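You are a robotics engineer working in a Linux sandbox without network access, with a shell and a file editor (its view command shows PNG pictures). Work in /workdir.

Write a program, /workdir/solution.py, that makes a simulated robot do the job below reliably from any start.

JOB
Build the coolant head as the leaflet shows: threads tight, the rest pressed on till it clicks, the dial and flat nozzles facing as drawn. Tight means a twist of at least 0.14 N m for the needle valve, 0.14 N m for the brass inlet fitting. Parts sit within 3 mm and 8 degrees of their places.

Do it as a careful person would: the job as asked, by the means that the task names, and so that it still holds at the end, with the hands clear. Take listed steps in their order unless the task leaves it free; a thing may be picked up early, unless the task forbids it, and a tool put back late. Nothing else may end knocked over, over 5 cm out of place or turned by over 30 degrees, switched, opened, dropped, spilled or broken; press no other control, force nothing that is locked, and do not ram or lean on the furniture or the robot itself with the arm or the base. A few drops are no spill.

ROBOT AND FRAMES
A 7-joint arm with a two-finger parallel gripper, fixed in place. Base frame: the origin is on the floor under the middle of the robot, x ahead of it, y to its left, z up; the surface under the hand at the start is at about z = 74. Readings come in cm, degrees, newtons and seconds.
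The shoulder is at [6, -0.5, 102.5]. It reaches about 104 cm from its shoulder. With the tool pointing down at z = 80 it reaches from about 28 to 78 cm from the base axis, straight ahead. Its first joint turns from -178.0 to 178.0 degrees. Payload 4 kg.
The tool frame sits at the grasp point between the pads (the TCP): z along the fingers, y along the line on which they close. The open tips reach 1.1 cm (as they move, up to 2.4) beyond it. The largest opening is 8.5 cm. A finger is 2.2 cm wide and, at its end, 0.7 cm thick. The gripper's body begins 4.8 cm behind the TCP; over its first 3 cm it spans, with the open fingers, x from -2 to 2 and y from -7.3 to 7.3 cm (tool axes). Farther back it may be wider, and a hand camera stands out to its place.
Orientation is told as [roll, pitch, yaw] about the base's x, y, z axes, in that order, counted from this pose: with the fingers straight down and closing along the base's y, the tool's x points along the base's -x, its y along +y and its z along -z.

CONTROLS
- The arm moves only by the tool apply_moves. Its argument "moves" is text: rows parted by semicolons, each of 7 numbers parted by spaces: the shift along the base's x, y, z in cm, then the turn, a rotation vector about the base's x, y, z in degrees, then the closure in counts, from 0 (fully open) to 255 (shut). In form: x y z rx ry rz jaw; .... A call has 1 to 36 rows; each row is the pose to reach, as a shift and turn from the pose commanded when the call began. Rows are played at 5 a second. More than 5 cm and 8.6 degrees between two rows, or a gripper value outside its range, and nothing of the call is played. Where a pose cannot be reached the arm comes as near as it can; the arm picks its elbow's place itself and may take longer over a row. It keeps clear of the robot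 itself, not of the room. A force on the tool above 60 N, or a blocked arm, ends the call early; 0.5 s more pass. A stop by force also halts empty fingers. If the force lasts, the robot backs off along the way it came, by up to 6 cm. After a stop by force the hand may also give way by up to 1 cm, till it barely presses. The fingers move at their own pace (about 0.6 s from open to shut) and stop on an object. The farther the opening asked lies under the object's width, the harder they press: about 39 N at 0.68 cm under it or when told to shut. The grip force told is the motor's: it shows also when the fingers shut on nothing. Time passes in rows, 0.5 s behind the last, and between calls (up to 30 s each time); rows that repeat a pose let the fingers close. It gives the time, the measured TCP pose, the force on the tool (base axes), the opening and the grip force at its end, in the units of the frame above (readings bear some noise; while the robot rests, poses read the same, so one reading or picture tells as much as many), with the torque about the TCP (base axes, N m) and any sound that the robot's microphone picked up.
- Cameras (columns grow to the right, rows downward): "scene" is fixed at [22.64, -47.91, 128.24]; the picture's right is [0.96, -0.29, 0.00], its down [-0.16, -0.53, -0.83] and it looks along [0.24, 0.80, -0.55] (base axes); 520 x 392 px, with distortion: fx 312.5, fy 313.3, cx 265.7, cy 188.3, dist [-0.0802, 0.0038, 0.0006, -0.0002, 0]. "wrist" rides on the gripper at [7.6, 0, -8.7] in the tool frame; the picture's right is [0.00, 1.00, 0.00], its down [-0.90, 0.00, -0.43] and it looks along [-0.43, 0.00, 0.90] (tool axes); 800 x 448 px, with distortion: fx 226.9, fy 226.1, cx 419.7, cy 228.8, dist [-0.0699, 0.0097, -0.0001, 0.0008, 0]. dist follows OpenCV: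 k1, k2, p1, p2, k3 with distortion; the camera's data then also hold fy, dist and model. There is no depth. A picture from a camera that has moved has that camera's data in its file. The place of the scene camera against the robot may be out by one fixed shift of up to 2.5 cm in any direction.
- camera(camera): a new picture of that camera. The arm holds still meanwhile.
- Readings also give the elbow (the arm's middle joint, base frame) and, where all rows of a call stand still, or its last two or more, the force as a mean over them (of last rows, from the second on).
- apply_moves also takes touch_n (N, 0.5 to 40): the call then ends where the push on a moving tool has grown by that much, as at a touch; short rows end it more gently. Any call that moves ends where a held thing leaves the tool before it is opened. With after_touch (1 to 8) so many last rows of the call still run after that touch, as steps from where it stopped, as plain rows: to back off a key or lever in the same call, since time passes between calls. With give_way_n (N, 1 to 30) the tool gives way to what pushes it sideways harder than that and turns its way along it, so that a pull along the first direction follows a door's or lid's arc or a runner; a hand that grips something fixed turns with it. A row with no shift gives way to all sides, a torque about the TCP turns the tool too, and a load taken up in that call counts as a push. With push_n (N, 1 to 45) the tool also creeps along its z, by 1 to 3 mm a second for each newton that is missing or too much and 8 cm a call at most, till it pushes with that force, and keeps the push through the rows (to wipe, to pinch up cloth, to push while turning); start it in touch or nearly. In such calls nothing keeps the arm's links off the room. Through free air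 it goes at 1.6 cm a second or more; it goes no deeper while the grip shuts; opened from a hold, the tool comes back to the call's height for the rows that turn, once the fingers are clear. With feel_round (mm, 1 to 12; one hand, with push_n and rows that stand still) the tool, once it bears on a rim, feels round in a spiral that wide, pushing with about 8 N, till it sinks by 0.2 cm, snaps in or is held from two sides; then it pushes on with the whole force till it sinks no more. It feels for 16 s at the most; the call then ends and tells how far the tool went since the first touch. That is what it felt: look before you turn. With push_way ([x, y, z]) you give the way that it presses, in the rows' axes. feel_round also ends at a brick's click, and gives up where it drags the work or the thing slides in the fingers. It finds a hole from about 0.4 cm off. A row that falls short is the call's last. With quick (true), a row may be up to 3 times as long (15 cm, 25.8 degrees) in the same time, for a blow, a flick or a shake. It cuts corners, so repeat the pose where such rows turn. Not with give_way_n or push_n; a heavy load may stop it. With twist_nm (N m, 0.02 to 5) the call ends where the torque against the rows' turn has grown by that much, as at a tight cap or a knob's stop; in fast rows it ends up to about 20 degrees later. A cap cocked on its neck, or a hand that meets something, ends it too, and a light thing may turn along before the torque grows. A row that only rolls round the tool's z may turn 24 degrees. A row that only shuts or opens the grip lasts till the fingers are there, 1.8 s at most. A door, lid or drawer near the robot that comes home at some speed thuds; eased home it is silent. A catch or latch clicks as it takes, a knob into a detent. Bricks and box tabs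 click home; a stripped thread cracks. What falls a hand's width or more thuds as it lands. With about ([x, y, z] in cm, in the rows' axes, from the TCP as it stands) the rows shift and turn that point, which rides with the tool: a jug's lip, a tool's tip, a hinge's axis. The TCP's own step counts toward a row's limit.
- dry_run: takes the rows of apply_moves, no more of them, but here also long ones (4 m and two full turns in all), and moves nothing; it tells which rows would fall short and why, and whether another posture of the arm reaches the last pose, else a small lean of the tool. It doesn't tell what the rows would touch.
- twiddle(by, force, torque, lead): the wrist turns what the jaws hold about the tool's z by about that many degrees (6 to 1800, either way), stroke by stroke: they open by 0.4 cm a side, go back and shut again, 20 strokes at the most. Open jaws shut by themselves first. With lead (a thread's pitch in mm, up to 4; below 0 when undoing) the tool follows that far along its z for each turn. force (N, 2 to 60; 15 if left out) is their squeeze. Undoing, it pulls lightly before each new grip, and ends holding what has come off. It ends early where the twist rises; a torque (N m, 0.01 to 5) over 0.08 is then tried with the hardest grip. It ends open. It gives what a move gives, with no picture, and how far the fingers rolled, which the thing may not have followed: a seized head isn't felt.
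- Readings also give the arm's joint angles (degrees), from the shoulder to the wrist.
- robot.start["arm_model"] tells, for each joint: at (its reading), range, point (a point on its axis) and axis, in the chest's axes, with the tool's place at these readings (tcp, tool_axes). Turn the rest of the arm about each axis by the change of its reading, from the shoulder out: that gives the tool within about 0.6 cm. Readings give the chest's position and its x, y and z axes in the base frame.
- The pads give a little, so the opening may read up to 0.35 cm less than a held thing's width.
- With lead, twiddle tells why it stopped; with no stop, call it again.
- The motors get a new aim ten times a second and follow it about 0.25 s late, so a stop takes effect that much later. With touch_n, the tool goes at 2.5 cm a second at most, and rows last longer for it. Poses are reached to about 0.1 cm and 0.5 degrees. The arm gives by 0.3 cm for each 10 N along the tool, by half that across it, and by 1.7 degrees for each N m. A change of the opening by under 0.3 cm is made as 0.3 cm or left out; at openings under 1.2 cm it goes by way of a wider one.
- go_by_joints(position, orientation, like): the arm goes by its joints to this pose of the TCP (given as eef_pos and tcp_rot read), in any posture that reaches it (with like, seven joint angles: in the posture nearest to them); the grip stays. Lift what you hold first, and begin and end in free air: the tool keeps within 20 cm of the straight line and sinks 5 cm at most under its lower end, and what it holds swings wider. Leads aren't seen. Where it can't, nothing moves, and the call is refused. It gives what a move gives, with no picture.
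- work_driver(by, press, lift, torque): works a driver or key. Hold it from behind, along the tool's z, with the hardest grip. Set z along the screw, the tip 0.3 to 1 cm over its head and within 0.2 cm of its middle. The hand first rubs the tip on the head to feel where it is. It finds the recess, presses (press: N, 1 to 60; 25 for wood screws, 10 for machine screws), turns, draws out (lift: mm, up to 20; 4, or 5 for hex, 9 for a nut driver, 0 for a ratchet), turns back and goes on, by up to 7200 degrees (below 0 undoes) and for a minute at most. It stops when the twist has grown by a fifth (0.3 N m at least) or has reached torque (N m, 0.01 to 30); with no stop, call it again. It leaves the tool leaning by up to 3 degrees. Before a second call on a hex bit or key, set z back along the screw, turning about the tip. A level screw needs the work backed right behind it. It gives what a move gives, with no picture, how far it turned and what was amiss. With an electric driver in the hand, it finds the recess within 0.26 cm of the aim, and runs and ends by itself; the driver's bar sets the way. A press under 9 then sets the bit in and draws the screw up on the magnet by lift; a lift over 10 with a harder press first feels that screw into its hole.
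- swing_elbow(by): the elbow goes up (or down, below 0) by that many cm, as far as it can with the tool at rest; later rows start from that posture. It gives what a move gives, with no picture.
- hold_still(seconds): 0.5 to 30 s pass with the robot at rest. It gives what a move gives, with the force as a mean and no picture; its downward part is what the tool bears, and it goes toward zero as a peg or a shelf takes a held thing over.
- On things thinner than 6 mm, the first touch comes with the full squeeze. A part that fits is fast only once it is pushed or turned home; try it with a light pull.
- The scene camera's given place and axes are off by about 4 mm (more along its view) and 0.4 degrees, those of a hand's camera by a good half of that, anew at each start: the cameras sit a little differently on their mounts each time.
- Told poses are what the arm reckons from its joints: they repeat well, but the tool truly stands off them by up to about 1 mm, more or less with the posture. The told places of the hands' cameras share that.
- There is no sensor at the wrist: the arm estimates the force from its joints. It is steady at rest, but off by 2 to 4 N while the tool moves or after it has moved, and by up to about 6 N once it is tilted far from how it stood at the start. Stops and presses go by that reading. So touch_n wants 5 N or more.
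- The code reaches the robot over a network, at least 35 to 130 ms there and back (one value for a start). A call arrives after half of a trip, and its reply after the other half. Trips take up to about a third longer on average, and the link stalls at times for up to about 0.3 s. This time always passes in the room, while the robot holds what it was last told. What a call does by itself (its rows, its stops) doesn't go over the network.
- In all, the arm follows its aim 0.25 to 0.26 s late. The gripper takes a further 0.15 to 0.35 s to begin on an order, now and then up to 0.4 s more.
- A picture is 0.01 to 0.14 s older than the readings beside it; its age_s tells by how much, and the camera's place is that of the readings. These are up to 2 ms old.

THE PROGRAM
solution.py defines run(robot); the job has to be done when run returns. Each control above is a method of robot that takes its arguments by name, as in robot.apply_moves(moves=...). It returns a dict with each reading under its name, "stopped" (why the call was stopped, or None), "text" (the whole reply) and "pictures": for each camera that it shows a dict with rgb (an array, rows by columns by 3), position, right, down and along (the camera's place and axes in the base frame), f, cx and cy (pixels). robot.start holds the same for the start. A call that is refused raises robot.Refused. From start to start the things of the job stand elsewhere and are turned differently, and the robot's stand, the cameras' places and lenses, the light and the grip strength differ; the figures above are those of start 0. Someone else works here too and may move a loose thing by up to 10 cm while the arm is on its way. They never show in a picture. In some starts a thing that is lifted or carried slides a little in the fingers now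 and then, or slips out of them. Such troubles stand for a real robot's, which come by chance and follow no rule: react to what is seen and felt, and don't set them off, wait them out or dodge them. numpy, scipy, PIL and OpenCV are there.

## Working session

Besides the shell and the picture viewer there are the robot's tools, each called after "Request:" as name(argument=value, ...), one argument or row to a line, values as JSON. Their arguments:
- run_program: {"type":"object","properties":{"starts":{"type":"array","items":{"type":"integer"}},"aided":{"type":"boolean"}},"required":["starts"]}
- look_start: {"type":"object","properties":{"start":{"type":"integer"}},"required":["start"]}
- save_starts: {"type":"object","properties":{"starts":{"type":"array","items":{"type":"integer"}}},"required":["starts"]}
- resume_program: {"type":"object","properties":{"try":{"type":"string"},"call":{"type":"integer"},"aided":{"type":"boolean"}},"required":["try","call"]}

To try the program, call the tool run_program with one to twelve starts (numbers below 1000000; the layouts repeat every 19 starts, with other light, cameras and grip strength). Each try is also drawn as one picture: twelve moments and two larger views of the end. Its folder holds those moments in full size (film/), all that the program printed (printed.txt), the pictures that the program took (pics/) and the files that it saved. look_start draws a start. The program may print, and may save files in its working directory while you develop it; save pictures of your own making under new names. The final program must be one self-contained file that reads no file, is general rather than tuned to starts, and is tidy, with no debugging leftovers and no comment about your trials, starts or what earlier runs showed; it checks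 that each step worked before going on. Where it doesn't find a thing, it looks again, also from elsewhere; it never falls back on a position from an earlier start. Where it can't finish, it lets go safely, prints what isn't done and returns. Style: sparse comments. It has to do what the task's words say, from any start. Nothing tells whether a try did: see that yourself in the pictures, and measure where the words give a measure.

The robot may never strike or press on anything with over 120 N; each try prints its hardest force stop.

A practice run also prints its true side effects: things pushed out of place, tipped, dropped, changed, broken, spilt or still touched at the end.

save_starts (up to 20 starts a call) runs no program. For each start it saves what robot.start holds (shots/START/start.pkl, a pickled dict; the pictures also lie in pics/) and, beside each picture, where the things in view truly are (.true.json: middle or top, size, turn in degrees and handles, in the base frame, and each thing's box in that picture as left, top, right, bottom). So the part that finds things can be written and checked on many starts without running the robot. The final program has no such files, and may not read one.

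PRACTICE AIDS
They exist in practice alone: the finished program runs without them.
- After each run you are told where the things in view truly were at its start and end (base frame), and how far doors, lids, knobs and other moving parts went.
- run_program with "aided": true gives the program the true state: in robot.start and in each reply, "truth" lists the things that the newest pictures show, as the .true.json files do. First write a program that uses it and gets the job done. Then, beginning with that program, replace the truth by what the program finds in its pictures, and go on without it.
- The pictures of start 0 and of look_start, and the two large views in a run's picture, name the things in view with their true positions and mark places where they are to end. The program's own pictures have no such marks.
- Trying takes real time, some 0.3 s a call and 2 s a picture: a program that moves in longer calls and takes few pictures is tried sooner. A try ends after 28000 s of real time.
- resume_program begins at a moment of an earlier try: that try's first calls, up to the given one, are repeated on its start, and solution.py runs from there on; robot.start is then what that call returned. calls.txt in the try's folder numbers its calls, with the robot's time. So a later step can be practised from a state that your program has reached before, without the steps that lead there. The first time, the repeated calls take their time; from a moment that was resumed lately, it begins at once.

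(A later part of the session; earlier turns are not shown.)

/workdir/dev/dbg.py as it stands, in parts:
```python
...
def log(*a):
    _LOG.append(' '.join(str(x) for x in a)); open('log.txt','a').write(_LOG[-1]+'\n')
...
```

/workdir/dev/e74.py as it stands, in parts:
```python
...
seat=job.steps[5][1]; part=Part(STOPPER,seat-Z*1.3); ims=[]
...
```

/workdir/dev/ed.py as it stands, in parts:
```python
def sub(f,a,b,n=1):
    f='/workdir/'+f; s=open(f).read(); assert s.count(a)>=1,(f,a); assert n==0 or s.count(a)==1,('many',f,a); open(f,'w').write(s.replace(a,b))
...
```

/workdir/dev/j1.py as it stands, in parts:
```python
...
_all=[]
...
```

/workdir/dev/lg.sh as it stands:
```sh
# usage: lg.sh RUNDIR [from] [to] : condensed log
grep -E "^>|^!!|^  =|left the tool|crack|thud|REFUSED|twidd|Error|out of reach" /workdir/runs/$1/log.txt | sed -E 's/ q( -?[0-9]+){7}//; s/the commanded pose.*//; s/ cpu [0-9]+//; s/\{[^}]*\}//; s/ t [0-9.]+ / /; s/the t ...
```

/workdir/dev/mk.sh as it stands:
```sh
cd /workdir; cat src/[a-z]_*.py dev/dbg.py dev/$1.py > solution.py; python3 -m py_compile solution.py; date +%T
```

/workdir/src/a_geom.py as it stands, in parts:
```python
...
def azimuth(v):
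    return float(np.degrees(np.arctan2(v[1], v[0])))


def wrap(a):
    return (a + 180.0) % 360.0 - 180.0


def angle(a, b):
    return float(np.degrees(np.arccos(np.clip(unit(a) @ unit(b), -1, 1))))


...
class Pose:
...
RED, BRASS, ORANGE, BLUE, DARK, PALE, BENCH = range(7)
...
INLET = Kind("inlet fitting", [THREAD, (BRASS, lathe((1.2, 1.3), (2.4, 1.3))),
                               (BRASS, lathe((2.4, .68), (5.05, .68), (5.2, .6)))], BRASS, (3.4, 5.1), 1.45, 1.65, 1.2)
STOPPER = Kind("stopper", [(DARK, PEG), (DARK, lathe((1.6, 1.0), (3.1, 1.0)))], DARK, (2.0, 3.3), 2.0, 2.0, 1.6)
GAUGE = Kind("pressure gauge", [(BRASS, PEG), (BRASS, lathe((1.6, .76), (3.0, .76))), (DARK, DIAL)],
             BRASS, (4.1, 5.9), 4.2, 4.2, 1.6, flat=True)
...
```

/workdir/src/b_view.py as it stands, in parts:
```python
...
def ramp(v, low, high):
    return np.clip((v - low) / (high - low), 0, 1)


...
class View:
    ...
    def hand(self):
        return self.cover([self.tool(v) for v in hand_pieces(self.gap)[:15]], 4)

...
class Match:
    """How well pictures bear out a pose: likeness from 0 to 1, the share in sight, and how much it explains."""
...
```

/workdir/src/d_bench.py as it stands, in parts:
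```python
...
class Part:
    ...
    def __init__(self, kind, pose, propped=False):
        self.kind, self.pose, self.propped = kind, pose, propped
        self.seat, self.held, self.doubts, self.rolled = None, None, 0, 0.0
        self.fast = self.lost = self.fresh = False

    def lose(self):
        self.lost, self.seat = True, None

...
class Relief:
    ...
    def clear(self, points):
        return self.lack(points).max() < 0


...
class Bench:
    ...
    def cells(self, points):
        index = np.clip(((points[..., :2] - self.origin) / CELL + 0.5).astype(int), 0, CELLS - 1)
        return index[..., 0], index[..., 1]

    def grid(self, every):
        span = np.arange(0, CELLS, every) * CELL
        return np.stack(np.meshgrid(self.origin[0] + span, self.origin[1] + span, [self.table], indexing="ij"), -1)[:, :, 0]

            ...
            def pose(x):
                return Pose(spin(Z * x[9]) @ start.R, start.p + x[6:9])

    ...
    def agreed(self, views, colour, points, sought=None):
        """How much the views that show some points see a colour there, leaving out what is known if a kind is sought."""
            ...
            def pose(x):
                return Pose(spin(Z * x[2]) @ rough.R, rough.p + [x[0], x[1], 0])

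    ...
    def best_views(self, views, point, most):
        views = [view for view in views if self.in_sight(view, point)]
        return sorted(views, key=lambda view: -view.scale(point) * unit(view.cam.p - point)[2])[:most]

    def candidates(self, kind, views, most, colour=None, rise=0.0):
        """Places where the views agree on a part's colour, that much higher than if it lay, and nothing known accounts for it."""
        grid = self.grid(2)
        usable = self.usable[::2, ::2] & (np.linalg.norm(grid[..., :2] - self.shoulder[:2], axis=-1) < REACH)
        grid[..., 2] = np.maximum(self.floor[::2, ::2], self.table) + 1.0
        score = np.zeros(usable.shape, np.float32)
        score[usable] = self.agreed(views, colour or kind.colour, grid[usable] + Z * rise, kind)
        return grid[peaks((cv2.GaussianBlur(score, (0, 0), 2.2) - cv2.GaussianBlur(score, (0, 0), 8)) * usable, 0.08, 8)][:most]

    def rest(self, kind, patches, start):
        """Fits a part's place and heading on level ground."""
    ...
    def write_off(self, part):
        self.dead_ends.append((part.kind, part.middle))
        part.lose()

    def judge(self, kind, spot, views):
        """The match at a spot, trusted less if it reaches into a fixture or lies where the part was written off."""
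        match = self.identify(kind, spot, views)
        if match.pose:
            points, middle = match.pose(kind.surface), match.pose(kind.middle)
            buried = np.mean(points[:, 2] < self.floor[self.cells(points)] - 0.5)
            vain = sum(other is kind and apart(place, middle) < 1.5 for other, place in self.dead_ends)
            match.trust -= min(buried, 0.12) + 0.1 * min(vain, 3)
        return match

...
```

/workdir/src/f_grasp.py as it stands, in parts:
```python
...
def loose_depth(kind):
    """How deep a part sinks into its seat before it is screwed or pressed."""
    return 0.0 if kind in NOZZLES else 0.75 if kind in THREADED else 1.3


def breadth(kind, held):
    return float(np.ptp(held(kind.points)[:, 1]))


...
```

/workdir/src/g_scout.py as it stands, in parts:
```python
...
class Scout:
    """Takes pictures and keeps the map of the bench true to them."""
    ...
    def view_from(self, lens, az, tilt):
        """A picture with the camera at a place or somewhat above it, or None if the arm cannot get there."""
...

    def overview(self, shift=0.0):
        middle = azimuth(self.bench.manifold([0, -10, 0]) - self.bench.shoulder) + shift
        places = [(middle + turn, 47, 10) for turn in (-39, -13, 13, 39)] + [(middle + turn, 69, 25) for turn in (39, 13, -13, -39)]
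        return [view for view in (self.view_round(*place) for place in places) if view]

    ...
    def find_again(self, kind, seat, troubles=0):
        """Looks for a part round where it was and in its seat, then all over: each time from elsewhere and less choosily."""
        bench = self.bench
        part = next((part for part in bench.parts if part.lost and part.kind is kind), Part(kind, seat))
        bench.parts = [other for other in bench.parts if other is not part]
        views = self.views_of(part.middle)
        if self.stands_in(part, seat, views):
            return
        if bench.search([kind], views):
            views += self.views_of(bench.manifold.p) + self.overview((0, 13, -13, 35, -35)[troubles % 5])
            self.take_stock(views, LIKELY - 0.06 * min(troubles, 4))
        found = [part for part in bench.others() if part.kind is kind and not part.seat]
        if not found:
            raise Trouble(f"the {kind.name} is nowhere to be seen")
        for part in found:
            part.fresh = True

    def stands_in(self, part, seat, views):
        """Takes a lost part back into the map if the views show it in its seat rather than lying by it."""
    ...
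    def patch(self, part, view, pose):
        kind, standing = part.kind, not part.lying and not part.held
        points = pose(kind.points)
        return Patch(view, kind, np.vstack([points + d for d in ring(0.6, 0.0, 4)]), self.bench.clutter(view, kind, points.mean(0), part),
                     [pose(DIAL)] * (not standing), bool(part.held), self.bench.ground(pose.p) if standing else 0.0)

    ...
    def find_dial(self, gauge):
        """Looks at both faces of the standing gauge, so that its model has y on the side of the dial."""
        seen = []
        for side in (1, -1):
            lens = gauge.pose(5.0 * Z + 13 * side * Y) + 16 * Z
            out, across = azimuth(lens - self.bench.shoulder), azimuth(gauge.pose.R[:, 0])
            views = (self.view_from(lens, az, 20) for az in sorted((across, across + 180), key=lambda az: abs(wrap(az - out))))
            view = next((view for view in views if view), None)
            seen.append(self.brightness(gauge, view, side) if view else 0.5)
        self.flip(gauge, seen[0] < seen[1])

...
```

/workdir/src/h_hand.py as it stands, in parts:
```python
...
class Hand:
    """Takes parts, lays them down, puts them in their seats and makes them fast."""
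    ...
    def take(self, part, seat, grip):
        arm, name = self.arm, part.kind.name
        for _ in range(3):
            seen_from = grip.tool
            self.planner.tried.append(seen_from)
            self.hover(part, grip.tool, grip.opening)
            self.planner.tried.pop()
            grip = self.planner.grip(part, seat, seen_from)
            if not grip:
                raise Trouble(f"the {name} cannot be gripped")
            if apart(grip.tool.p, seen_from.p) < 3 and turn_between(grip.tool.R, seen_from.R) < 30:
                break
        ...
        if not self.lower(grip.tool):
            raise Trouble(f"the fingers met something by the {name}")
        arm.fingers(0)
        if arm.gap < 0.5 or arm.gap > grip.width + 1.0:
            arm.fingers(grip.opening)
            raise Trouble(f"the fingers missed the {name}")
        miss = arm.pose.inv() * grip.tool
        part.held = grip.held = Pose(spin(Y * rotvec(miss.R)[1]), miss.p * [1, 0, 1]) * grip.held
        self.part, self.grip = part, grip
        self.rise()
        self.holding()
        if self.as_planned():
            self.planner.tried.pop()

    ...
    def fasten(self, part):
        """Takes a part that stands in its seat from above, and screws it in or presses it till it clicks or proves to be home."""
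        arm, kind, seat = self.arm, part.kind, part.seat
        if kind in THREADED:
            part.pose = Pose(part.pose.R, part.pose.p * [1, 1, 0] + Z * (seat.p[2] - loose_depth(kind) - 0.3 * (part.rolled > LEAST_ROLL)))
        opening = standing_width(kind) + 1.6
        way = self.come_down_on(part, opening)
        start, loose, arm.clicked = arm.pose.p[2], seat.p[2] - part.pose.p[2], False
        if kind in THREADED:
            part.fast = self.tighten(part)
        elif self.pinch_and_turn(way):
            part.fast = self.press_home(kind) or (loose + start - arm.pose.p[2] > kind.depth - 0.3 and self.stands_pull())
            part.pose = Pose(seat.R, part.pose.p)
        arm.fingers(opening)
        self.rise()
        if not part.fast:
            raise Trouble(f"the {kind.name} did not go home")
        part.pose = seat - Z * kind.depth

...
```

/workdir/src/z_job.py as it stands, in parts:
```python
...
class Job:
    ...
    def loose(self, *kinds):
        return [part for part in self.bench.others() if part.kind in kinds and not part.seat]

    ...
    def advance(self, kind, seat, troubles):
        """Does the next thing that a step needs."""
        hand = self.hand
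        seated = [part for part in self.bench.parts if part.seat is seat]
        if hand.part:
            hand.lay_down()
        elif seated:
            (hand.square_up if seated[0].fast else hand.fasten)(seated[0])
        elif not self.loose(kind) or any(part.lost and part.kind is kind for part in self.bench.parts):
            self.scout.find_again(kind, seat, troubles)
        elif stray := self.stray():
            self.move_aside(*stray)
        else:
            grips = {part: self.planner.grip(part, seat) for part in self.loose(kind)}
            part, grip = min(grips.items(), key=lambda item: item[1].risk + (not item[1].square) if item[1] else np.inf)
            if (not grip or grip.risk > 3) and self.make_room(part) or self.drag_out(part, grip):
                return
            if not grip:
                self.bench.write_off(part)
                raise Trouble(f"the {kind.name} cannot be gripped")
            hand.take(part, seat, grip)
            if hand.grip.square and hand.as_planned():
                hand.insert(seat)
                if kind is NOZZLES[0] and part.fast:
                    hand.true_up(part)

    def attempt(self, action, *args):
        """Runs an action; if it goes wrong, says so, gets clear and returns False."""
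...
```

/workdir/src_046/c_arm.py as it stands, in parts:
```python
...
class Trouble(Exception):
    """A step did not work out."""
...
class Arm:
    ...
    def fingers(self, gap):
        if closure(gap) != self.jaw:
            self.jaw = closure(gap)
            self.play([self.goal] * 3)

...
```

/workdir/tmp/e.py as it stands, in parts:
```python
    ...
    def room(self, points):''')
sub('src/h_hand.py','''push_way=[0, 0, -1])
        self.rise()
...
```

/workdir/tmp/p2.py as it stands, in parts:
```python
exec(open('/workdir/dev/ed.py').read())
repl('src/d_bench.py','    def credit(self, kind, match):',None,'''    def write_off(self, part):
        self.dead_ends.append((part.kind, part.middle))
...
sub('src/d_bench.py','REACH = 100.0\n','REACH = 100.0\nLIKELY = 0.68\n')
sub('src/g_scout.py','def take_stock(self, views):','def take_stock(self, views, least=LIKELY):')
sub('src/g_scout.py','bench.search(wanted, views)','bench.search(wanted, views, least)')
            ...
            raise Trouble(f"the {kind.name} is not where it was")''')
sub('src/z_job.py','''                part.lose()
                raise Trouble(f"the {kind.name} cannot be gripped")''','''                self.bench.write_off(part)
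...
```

View /workdir/tmp/a.png

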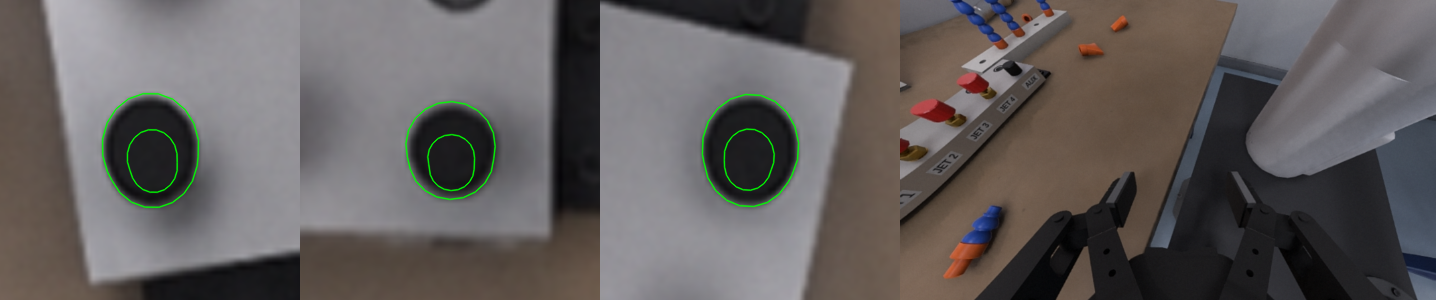

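```bash
cd /workdir && python - <<'E'
exec(open('/workdir/dev/ed.py').read())
sub('src/g_scout.py','''    def overview(self, shift=0.0):''','''    def view_beside(self, pose, side):
        """A slanting picture of a place, from over one side of its y axis."""
        lens = pose(13 * side * Y) + 16 * Z
        out, across = azimuth(lens - self.bench.shoulder), azimuth(pose.R[:, 0])
        views = (self.view_from(lens, az, 20) for az in sorted((across, across + 180), key=lambda az: abs(wrap(az - out))))
        return next((view for view in views if view), None)

    def overview(self, shift=0.0):''')
sub('src/g_scout.py','''            lens = gauge.pose(5.0 * Z + 13 * side * Y) + 16 * Z
            out, across = azimuth(lens - self.bench.shoulder), azimuth(gauge.pose.R[:, 0])
            views = (self.view_from(lens, az, 20) for az in sorted((across, across + 180), key=lambda az: abs(wrap(az - out))))
            view = next((view for view in views if view), None)
''','''            view = self.view_beside(gauge.pose + 5.0 * Z, side)
''')
sub('src/g_scout.py','''        if self.stands_in(part, seat, views):
''','''        sides = (1, -1) if kind in (STOPPER, INLET) else ()  # from above they look like their empty ports
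        if self.stands_in(part, seat, views + [view for side in sides if (view := self.view_beside(seat + Z, side))]):
''')
sub('src/d_bench.py','''        score[usable] = self.agreed(views, colour or kind.colour, grid[usable] + Z * rise, kind)
''','''        score[usable] = self.agreed(views, colour or kind.colour, grid[usable] + Z * rise, kind)
        if DARK in (colour, kind.colour):
            score *= 0.3 + 0.7 * ramp(self.inland[::2, ::2], 2, 4)
''')
sub('src/d_bench.py','''        """The match at a spot, trusted less if it reaches into a fixture or lies where the part was written off."""''',
'''        """The match at a spot; trusted less in a fixture, where the part was written off, or if the dark beyond the bench may be it."""''')
sub('src/d_bench.py','''            match.trust -= min(buried, 0.12) + 0.1 * min(vain, 3)
''','''            brink = kind.colour == DARK and self.inland[self.cells(middle)] < 3
            match.trust -= min(buried, 0.12) + 0.1 * min(vain, 3) + 0.15 * brink
''')
sub('src/d_bench.py','self.seat, self.held, self.doubts, self.rolled = None, None, 0, 0.0','self.seat, self.held, self.doubts, self.misses, self.rolled = None, None, 0, 0, 0.0')
sub('src/h_hand.py','''        arm, name = self.arm, part.kind.name
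        for _ in range(3):''','''        arm, name = self.arm, part.kind.name
        part.misses += 1
        for _ in range(3):''')
sub('src/h_hand.py','''        self.part, self.grip = part, grip
''','''        self.part, self.grip, part.misses = part, grip, 0
''')
sub('src/z_job.py','''            if not grip:
                self.bench.write_off(part)''','''            if not grip or part.misses > 2:
                self.bench.write_off(part)''')
sub('src/h_hand.py','''            part.pose = Pose(seat.R, part.pose.p)
        arm.fingers(opening)''','''            part.pose = Pose(seat.R, part.pose.p)
        if arm.gap < 0.5:
            part.lose()
        arm.fingers(opening)''')
E
python dev/e74.py | tail -2 | sed 's/np.float..//g; s/array//g'; awk 'length>140' src/*.py | wc -l
cp dev/j1.py dev/j4.py && cat >> dev/j4.py <<'E'
_si=Scout.stands_in
def _s(self,part,seat,views):
    _all.clear(); vs=self.bench.best_views(views,seat.p+Z,3); pose=seat-Z*loose_depth(part.kind); old=part.pose; part.pose=pose
    print('seat check',part.kind.name,len(views),['%.0f: %.2f'%(angle(v.cam.p-seat.p,Z),Match([self.patch(part,v,pose)],pose).likeness) for v in vs],'%.2f'%Match([self.patch(part,v,pose) for v in vs],pose).likeness,end=' ')
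    part.pose=old; r=_si(self,part,seat,views); print(r); return r
Scout.stands_in=_s
_cmp=Job.complete; _ins=Hand.insert; _did=set()
def _in(self,seat):
    part=self.part; ph=Hand.press_home
    if part.kind in _did or part.kind not in (STOPPER,INLET): return _ins(self,seat)
    _did.add(part.kind); en=Hand.enter
    Hand.press_home=lambda self,kind: False
    Hand.enter=lambda self,seat,spiral: en(self,seat,spiral) or True
    try: _ins(self,seat)
    finally: Hand.press_home=ph; Hand.enter=en
    part.lose(); raise Trouble('TEST lost in seat')
Hand.insert=_in
def _c(self,kind,seat):
    if kind in (INLET,STOPPER):
        self.loose(kind)[0].lose(); _cmp(self,kind,seat)
    elif kind is GAUGE: _cmp(self,kind,seat); raise Trouble('test over')
Job.complete=_c
Job.forestall=lambda self,part: None
Job.undone=lambda self: ['-']
E
sh dev/mk.sh j4
```

```text
[(([51., 35.]), 0.46, (33.0)), (([55., 35.]), 0.3, (36.6)), (([85., 61.]), 0.74, (6.8)), (([ 87., -25.]), 0.34, (10.8))]
[(([53., 35.]), 0.43, (34.8)), (([ 90., -25.]), 0.34, (8.4)), (([50.,  1.]), 0.72, (31.8))]
3
10:34:09
```

Request:
run_program(
  starts=[148,149],
)

```text
start 148: the program ran to its end; ended at 679 s after 319 calls; force stops 0; side effects: none; picture: runs/060_start148/film.png
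truly, at the start (base frame, cm): needle valve middle [54.1, 57.9, 75.1], turned 64.0 degrees; needle valve middle [69.2, 32.8, 75.1], turned 85.0 degrees; needle valve middle [49.7, 34.0, 75.3], turned -96.0 degrees; needle valve middle [63.5, 46.5, 75.1], turned 124.0 degrees; brass inlet fitting middle [41.4, 35.7, 75.2], turned -138.0 degrees; black stopper middle [33.7, 36.7, 75.0], turned 60.0 degrees; pressure gauge middle [64.4, 28.1, 75.1], turned -4.0 degrees; stub coolant hose middle [57.3, -1.4, 75.0], turned -102.0 degrees; short coolant hose middle [62.0, -5.2, 79.6], turned -90.0 degrees; medium coolant hose middle [62.0, -19.6, 81.1], turned -90.0 degrees; long coolant hose middle [62.0, -10.0, 82.5], turned -90.0 degrees; needle nozzle middle [60.3, 19.2, 74.7], turned -42.0 degrees; round nozzle middle [71.6, -19.8, 74.9], turned -46.0 degrees; flat nozzle middle [43.7, -22.2, 74.8], turned 142.0 degrees; fan nozzle middle [44.3, -11.0, 74.8], turned -32.0 degrees; hose block middle [62.0, -10.0, 75.2], turned -90.0 degrees
truly, at the end (base frame, cm): needle valve middle [54.1, 57.9, 75.1], turned 64.0 degrees; needle valve middle [69.2, 32.8, 75.1], turned 85.0 degrees; needle valve middle [49.7, 34.0, 75.3], turned -96.0 degrees; needle valve middle [63.5, 46.5, 75.1], turned 124.0 degrees; brass inlet fitting middle [51.5, 28.5, 78.8], turned 168.0 degrees; black stopper middle [49.2, 1.5, 77.4], turned 125.0 degrees; pressure gauge middle [53.8, 1.5, 79.4], turned -90.0 degrees; stub coolant hose middle [57.3, -1.4, 75.0], turned -102.0 degrees; short coolant hose middle [62.0, -5.2, 79.6], turned -90.0 degrees; medium coolant hose middle [62.0, -19.6, 81.1], turned -90.0 degrees; long coolant hose middle [62.0, -10.0, 82.5], turned -90.0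 degrees; needle nozzle middle [60.3, 19.2, 74.7], turned -42.0 degrees; round nozzle middle [71.6, -19.8, 74.9], turned -46.0 degrees; flat nozzle middle [43.7, -22.2, 74.8], turned 142.0 degrees; fan nozzle middle [44.3, -11.0, 74.8], turned -32.0 degrees; hose block middle [62.0, -10.0, 75.2], turned -90.0 degrees
seat check inlet fitting 5 ['37: 0.00', '37: 0.00', '19: 0.00'] 0.00 False
trying again: TEST lost in seat
seat check inlet fitting 5 ['37: 0.93', '6: 0.68', '7: 0.76'] 0.89 True
seat check stopper 5 ['37: 0.00', '27: 0.00', '50: 0.00'] 0.00 False
trying again: TEST lost in seat
seat check stopper 5 ['37: 0.83', '6: 0.07', '7: 0.00'] 0.79 True
trying again: the pressure gauge is not where it was
seat check pressure gauge 3 ['36: 0.00'] 0.00 False
trying again: the pressure gauge slipped out
seat check pressure gauge 3 ['27: 0.00'] 0.00 False
giving up: test over
not done: -

start 149: the program ran to its end; ended at 630 s after 273 calls; force stops 0; side effects: none; picture: runs/060_start149/film.png
truly, at the start (base frame, cm): needle valve middle [79.5, -20.9, 75.1], turned -12.0 degrees; needle valve middle [67.1, -24.2, 75.1], turned -137.0 degrees; needle valve middle [62.4, -37.3, 75.1], turned 115.0 degrees; needle valve middle [52.7, -18.5, 75.1], turned -179.0 degrees; brass inlet fitting middle [69.0, 1.9, 75.2], turned 4.0 degrees; black stopper middle [46.1, -18.9, 75.0], turned 55.0 degrees; pressure gauge middle [30.2, -35.3, 75.1], turned 17.0 degrees; stub coolant hose middle [21.8, -66.3, 75.0], turned -61.0 degrees; short coolant hose middle [43.7, -51.0, 79.6], turned -135.0 degrees; medium coolant hose middle [33.5, -61.2, 81.1], turned -135.0 degrees; long coolant hose middle [40.3, -54.4, 82.5], turned -135.0 degrees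; needle nozzle middle [31.6, -51.1, 74.7], turned 162.0 degrees; round nozzle middle [57.6, -43.8, 74.9], turned -125.0 degrees; flat nozzle middle [39.9, -27.2, 74.8], turned -116.0 degrees; fan nozzle middle [23.1, -27.0, 74.8], turned 71.0 degrees; valve block middle [73.0, -5.6, 75.2], turned -133.0 degrees
truly, at the end (base frame, cm): needle valve middle [79.5, -20.9, 75.1], turned -12.0 degrees; needle valve middle [67.1, -24.2, 75.1], turned -137.0 degrees; needle valve middle [62.4, -37.3, 75.1], turned 115.0 degrees; needle valve middle [52.7, -18.5, 75.1], turned -179.0 degrees; brass inlet fitting middle [60.1, -19.8, 78.8], turned 165.0 degrees; black stopper middle [39.4, -37.3, 77.4], turned 89.0 degrees; pressure gauge middle [42.6, -40.5, 79.4], turned -135.0 degrees; stub coolant hose middle [21.8, -66.3, 75.0], turned -61.0 degrees; short coolant hose middle [43.7, -51.0, 79.6], turned -135.0 degrees; medium coolant hose middle [33.5, -61.2, 81.1], turned -135.0 degrees; long coolant hose middle [40.3, -54.4, 82.5], turned -135.0 degrees; needle nozzle middle [31.6, -51.1, 74.7], turned 162.0 degrees; round nozzle middle [57.6, -43.8, 74.9], turned -125.0 degrees; flat nozzle middle [39.9, -27.2, 74.8], turned -116.0 degrees; fan nozzle middle [23.1, -27.0, 74.8], turned 71.0 degrees; hose block middle [40.3, -54.4, 75.2], turned -135.0 degrees
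seat check inlet fitting 5 ['37: 0.01', '38: 0.00', '34: 0.00'] 0.00 False
trying again: TEST lost in seat
seat check inlet fitting 5 ['37: 0.93', '8: 0.77', '8: 0.77'] 0.90 True
seat check stopper 5 ['37: 0.00', '38: 0.00', '31: 0.00'] 0.00 False
trying again: TEST lost in seat
seat check stopper 5 ['37: 0.82', '7: 0.00', '7: 0.32'] 0.78 True
giving up: test over
not done: -
```

```bash
cd /workdir && cp -r src src_061 && cp dev/j1.py dev/j5.py && cat >> dev/j5.py <<'E'
_J={}; _plan={}; _busy=[False]
_ji=Job.__init__
def _j(self,robot):
    _ji(self,robot); _J['job']=self; _J['rng']=np.random.default_rng(int(abs(self.arm.pose.p[0]*1000+self.arm.pose.p[1]*77)))
Job.__init__=_j
def _maybe(arm):
    job=_J['job']; part=job.hand.part
    if _busy[0] or not part or not _J.get('armed'): return
    _J['k']-=1
    if _J['k']<=0:
        _J['armed']=False; _busy[0]=True
        at=(arm.pose*part.held)(part.kind.middle)
        arm.fingers(min(8.5,breadth(part.kind,part.held)+1.0)); arm.fingers(0); _busy[0]=False
        log('> DROP',part.kind.name,at,'gap',arm.gap); raise Trouble('DROP '+part.kind.name)
def _hook(name):
    f=getattr(Arm,name)
    def g(self,*a,**k):
        r=f(self,*a,**k)
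        if name=='jump' or 'touch_n' in k or len(a[0])>4: _maybe(self)
        return r
    setattr(Arm,name,g)
_hook('jump'); _hook('play')
_cmp=Job.complete; _seen=set(); _bad=[]
def _c(self,kind,seat):
    if id(seat) in _seen and any(s is seat for s in _bad): return
    if id(seat) not in _seen: _seen.add(id(seat)); _J.update(armed=True,k=int(_J['rng'].integers(2,10)))
    try: _cmp(self,kind,seat)
    except Trouble as e:
        log('> FAILED',e); print('FAILED',e); _bad.append(seat)
        if self.hand.part: self.attempt(self.hand.lay_down)
    _J['armed']=False
Job.complete=_c
_pr=print
def print(*a):
    log('> say',*a)
    if not str(a[0]).startswith('trying'): _pr(*a)
E
sh dev/mk.sh j5
```

```text
10:48:35
```

Request:
run_program(
  starts=[153,154,155,156],
)

```text
start 153: the program ran to its end; ended at 3096 s after 1461 calls; force stops 0; side effects: none; picture: runs/061_start153/film.png
truly, at the start (base frame, cm): needle valve middle [46.8, 39.7, 75.1], turned -103.0 degrees; needle valve middle [64.5, 63.3, 75.1], turned 110.0 degrees; needle valve middle [45.9, 59.7, 75.1], turned 160.0 degrees; needle valve middle [69.0, 31.7, 75.1], turned -84.0 degrees; brass inlet fitting middle [58.1, 59.7, 75.2], turned 166.0 degrees; black stopper middle [39.7, 31.8, 75.0], turned -163.0 degrees; pressure gauge middle [63.1, 33.3, 75.1], turned -53.0 degrees; stub coolant hose middle [66.8, 11.1, 75.0], turned -20.0 degrees; short coolant hose middle [60.8, -1.0, 79.6], turned -97.0 degrees; medium coolant hose middle [58.9, -15.3, 81.1], turned -97.0 degrees; long coolant hose middle [60.1, -5.8, 82.5], turned -97.0 degrees; needle nozzle middle [69.8, 1.7, 74.7], turned -39.0 degrees; round nozzle middle [44.3, -29.2, 74.9], turned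 -25.0 degrees; flat nozzle middle [58.2, 25.3, 74.8], turned 29.0 degrees; fan nozzle middle [58.4, -27.9, 74.8], turned 47.0 degrees; hose block middle [60.1, -5.8, 75.2], turned -97.0 degrees
truly, at the end (base frame, cm): needle valve middle [49.2, 28.1, 78.3], turned -131.0 degrees; needle valve middle [49.2, 17.3, 78.3], turned 8.0 degrees; needle valve middle [49.2, 22.7, 78.3], turned -91.0 degrees; needle valve middle [49.2, 11.9, 78.3], turned -118.0 degrees; brass inlet fitting middle [51.5, 33.5, 78.8], turned 152.0 degrees; black stopper middle [49.2, 6.5, 77.4], turned 46.0 degrees; pressure gauge middle [53.8, 6.5, 79.4], turned -90.0 degrees; stub coolant hose middle [53.8, 28.1, 79.2], turned -178.0 degrees; short coolant hose middle [53.8, 22.7, 80.7], turned -40.0 degrees; medium coolant hose middle [53.8, 17.3, 82.1], turned -86.0 degrees; long coolant hose middle [53.8, 11.9, 83.6], turned -27.0 degrees; needle nozzle middle [53.8, 28.1, 84.3], turned -30.0 degrees; round nozzle middle [53.8, 22.7, 86.3], turned 55.0 degrees; flat nozzle middle [53.8, 17.3, 89.4], turned -91.0 degrees; fan nozzle middle [53.8, 11.9, 92.3], turned -90.0 degrees; hose block middle [60.6, -5.9, 75.2], turned -99.0 degrees
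the coolant head is built

start 154: the program ran to its end; ended at 3637 s after 1765 calls; force stops 0; side effects: none; picture: runs/061_start154/film.png
truly, at the start (base frame, cm): needle valve middle [73.8, 14.8, 75.1], turned -78.0 degrees; needle valve middle [61.0, 19.1, 75.3], turned 103.0 degrees; needle valve middle [52.3, 39.9, 75.1], turned 71.0 degrees; needle valve middle [69.0, 39.8, 75.1], turned 135.0 degrees; brass inlet fitting middle [69.2, 33.6, 75.2], turned 71.0 degrees; black stopper middle [69.8, 4.4, 75.0], turned -89.0 degrees; pressure gauge middle [74.8, -32.5, 75.1], turned -79.0 degrees; stub coolant hose middle [71.8, -22.1, 75.0], turned 70.0 degrees; short coolant hose middle [65.3, -15.7, 79.6], turned -97.0 degrees; medium coolant hose middle [63.6, -30.0, 81.1], turned -97.0 degrees; long coolant hose middle [64.7, -20.5, 82.5], turned -97.0 degrees; needle nozzle middle [52.4, -43.0, 74.7], turned -142.0 degrees; round nozzle middle [41.9, -15.0, 74.9], turned 91.0 degrees; flat nozzle middle [64.5, 0.0, 74.8], turned 139.0 degrees; fan nozzle middle [42.2, -36.2, 74.8], turned 103.0 degrees; valve block middle [61.0, 29.5, 75.2], turned -90.0 degrees
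truly, at the end (base frame, cm): needle valve middle [54.2, 2.7, 78.3], turned -112.0 degrees; needle valve middle [54.2, -8.1, 78.3], turned -62.0 degrees; needle valve middle [54.2, 8.1, 78.3], turned 97.0 degrees; needle valve middle [54.2, -2.7, 78.3], turned 127.0 degrees; brass inlet fitting middle [56.5, 13.5, 78.8], turned -168.0 degrees; black stopper middle [54.2, -13.5, 77.4], turned -124.0 degrees; pressure gauge middle [58.8, -13.5, 79.4], turned -90.0 degrees; stub coolant hose middle [58.8, 8.1, 79.2], turned -164.0 degrees; short coolant hose middle [58.8, 2.7, 80.7], turned 32.0 degrees; medium coolant hose middle [58.8, -2.7, 82.1], turned 27.0 degrees; long coolant hose middle [58.8, -8.1, 83.6], turned 66.0 degrees; needle nozzle middle [58.8, 8.1, 84.3], turned 74.0 degrees; round nozzle middle [56.9, 6.0, 78.3], turned 149.0 degrees; flat nozzle middle [58.8, -2.7, 89.4], turned 90.0 degrees; fan nozzle middle [58.8, -8.1, 92.3], turned -90.0 degrees; hose block middle [64.7, -20.5, 75.2], turned -97.0 degrees
FAILED the round nozzle could not be fitted
giving up: the flat nozzles may not face as drawn
not done: round nozzle

start 155: the program ran to its end; ended at 4030 s after 1894 calls; force stops 0; side effects: none; picture: runs/061_start155/film.png
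truly, at the start (base frame, cm): needle valve middle [67.3, 25.2, 75.1], turned 58.0 degrees; needle valve middle [51.5, 24.4, 75.1], turned 121.0 degrees; needle valve middle [76.0, 6.5, 75.1], turned 63.0 degrees; needle valve middle [52.8, 40.1, 75.1], turned 24.0 degrees; brass inlet fitting middle [76.9, 14.8, 75.2], turned 12.0 degrees; black stopper middle [75.9, 44.4, 75.0], turned -125.0 degrees; pressure gauge middle [80.0, -11.1, 75.1], turned -148.0 degrees; stub coolant hose middle [63.1, -13.9, 75.0], turned -96.0 degrees; short coolant hose middle [72.0, -10.2, 79.6], turned -90.0 degrees; medium coolant hose middle [72.0, -24.6, 81.1], turned -90.0 degrees; long coolant hose middle [72.0, -15.0, 82.5], turned -90.0 degrees; round nozzle middle [52.2, -32.1, 74.9], turned -83.0 degrees; flat nozzle middle [51.5, 4.0, 74.8], turned -151.0 degrees; fan nozzle middle [64.2, -32.4, 74.8], turned 115.0 degrees; hose block middle [72.0, -15.0, 75.2], turned -90.0 degrees
truly, at the end (base frame, cm): needle valve middle [59.2, 1.9, 78.3], turned -119.0 degrees; needle valve middle [59.2, 18.1, 78.3], turned 156.0 degrees; needle valve middle [59.2, 12.7, 78.3], turned 171.0 degrees; needle valve middle [59.2, 7.3, 78.3], turned 65.0 degrees; brass inlet fitting middle [61.5, 23.5, 78.8], turned 51.0 degrees; black stopper middle [59.2, -3.5, 77.4], turned 176.0 degrees; pressure gauge middle [63.8, -3.5, 79.4], turned -90.0 degrees; stub coolant hose middle [63.8, 18.1, 79.2], turned 117.0 degrees; short coolant hose middle [63.8, 12.7, 80.7], turned -44.0 degrees; medium coolant hose middle [67.4, -4.1, 75.0], turned -176.0 degrees; long coolant hose middle [63.8, 1.9, 83.6], turned 0.0 degrees; round nozzle middle [63.9, 12.7, 86.3], turned -144.0 degrees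; flat nozzle middle [47.9, 14.4, 74.8], turned 0.0 degrees; fan nozzle middle [63.9, 1.9, 92.3], turned 90.0 degrees; hose block middle [72.0, -15.0, 75.2], turned -90.0 degrees
FAILED the medium hose could not be fitted
FAILED the needle nozzle could not be fitted
FAILED the flat nozzle could not be fitted
giving up: the flat nozzles may not face as drawn
not done: medium hose, needle nozzle, flat nozzle

start 156: the program ran to its end; ended at 3611 s after 1754 calls; force stops 0; side effects: none; picture: runs/061_start156/film.png
truly, at the start (base frame, cm): needle valve middle [46.7, 36.7, 75.1], turned 133.0 degrees; needle valve middle [47.0, 31.4, 75.1], turned 166.0 degrees; needle valve middle [59.2, 46.4, 75.1], turned -171.0 degrees; needle valve middle [48.6, 21.3, 75.1], turned 11.0 degrees; brass inlet fitting middle [72.4, 17.7, 75.2], turned 18.0 degrees; black stopper middle [66.9, 49.0, 75.0], turned -84.0 degrees; pressure gauge middle [63.6, -30.3, 75.1], turned -162.0 degrees; stub coolant hose middle [45.1, -14.4, 75.0], turned -77.0 degrees; short coolant hose middle [65.9, -5.4, 79.6], turned -102.0 degrees; medium coolant hose middle [62.8, -19.5, 81.1], turned -102.0 degrees; long coolant hose middle [64.8, -10.1, 82.5], turned -102.0 degrees; needle nozzle middle [53.8, -32.0, 74.7], turned 119.0 degrees; round nozzle middle [51.8, -42.8, 74.9], turned -166.0 degrees; flat nozzle middle [73.8, 7.3, 74.8], turned 103.0 degrees; fan nozzle middle [44.0, -32.5, 74.8], turned -156.0 degrees; hose block middle [64.8, -10.1, 75.2], turned -102.0 degrees
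truly, at the end (base frame, cm): needle valve middle [54.2, 7.7, 78.3], turned -114.0 degrees; needle valve middle [54.2, 2.3, 78.3], turned -9.0 degrees; needle valve middle [54.2, -3.1, 78.3], turned -146.0 degrees; needle valve middle [54.2, 13.1, 78.3], turned -119.0 degrees; brass inlet fitting middle [56.5, 18.5, 78.8], turned -135.0 degrees; black stopper middle [54.2, -8.5, 77.4], turned -141.0 degrees; pressure gauge middle [58.8, -8.5, 79.5], turned 136.0 degrees; stub coolant hose middle [58.8, 13.1, 79.2], turned -43.0 degrees; short coolant hose middle [58.8, 7.7, 80.7], turned -7.0 degrees; medium coolant hose middle [58.8, 2.3, 82.1], turned -147.0 degrees; long coolant hose middle [58.8, -3.1, 83.6], turned 79.0 degrees; needle nozzle middle [58.8, 13.1, 84.3], turned -61.0 degrees; round nozzle middle [58.8, 7.8, 86.3], turned -133.0 degrees; flat nozzle middle [58.7, 2.3, 89.5], turned -90.0 degrees; fan nozzle middle [58.7, -3.1, 92.4], turned 90.0 degrees; hose block middle [64.8, -10.1, 75.2], turned -102.0 degrees
FAILED the pressure gauge could not be fitted
giving up: the flat nozzles may not face as drawn
not done: pressure gauge
```

```bash
cd /workdir; cat src/[a-z]_*.py > solution.py; python -c "import solution"; wc solution.py; sh dev/lg.sh 061_start156 | grep -v "= route" | grep -n -i "gauge\|dial" | head -100
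```

```text
  2022  12569 102759 solution.py
94:> take pressure gauge G(r0.0 c0.0 t0 w7.1 o8.5 sq0)
96: = refit 26 pressure gauge like 0.96 sight 1.00 moved [ 0.03 -0.13 0. ] turn 0.8 
98:> take pressure gauge G(r0.0 c1.9 t45 w4.2 o6.6 sq1)
100: = refit 27 pressure gauge like 0.98 sight 1.00 moved [-0.21 0.07 0. ] turn 1.2 
101:> DROP pressure gauge [ 62.7 -29.66 81.23] gap 0.0
102:!! insert DROP pressure gauge
103:> say trying again: DROP pressure gauge
104:> find_again pressure gauge 
105:> take pressure gauge G(r0.1 c1.4 t38 w4.2 o6.6 sq1)
107: = refit 28 pressure gauge like 0.98 sight 1.00 moved [ 0.06 -0.01 0. ] turn 0.1 
108: = inhand 29 pressure gauge like 0.96 -> 0.98 (0.98) lat 0.16 ax 0.04 turn 0.8
112:> fasten pressure gauge
113:!! fasten the pressure gauge cannot be reached from above
114:> say trying again: the pressure gauge cannot be reached from above
115:> fasten pressure gauge
116:!! fasten the pressure gauge cannot be reached from above
117:> say trying again: the pressure gauge cannot be reached from above
118:> fasten pressure gauge
119:!! fasten the pressure gauge cannot be reached from above
120:> say trying again: the pressure gauge cannot be reached from above
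121:> fasten pressure gauge
122:!! fasten the pressure gauge cannot be reached from above
123:> say trying again: the pressure gauge cannot be reached from above
124:> fasten pressure gauge
125:!! fasten the pressure gauge cannot be reached from above
126:> say trying again: the pressure gauge cannot be reached from above
127:> fasten pressure gauge
128:!! fasten the pressure gauge cannot be reached from above
129:> say trying again: the pressure gauge cannot be reached from above
130:> fasten pressure gauge
131:!! fasten the pressure gauge cannot be reached from above
132:> say trying again: the pressure gauge cannot be reached from above
133:> fasten pressure gauge
134:!! fasten the pressure gauge cannot be reached from above
135:> say trying again: the pressure gauge cannot be reached from above
136:> fasten pressure gauge
137:!! fasten the pressure gauge cannot be reached from above
138:> say trying again: the pressure gauge cannot be reached from above
139:> fasten pressure gauge
140:!! fasten the pressure gauge cannot be reached from above
141:> say trying again: the pressure gauge cannot be reached from above
142:> FAILED the pressure gauge could not be fitted
143:> say FAILED the pressure gauge could not be fitted
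377:> say not done: pressure gauge
```

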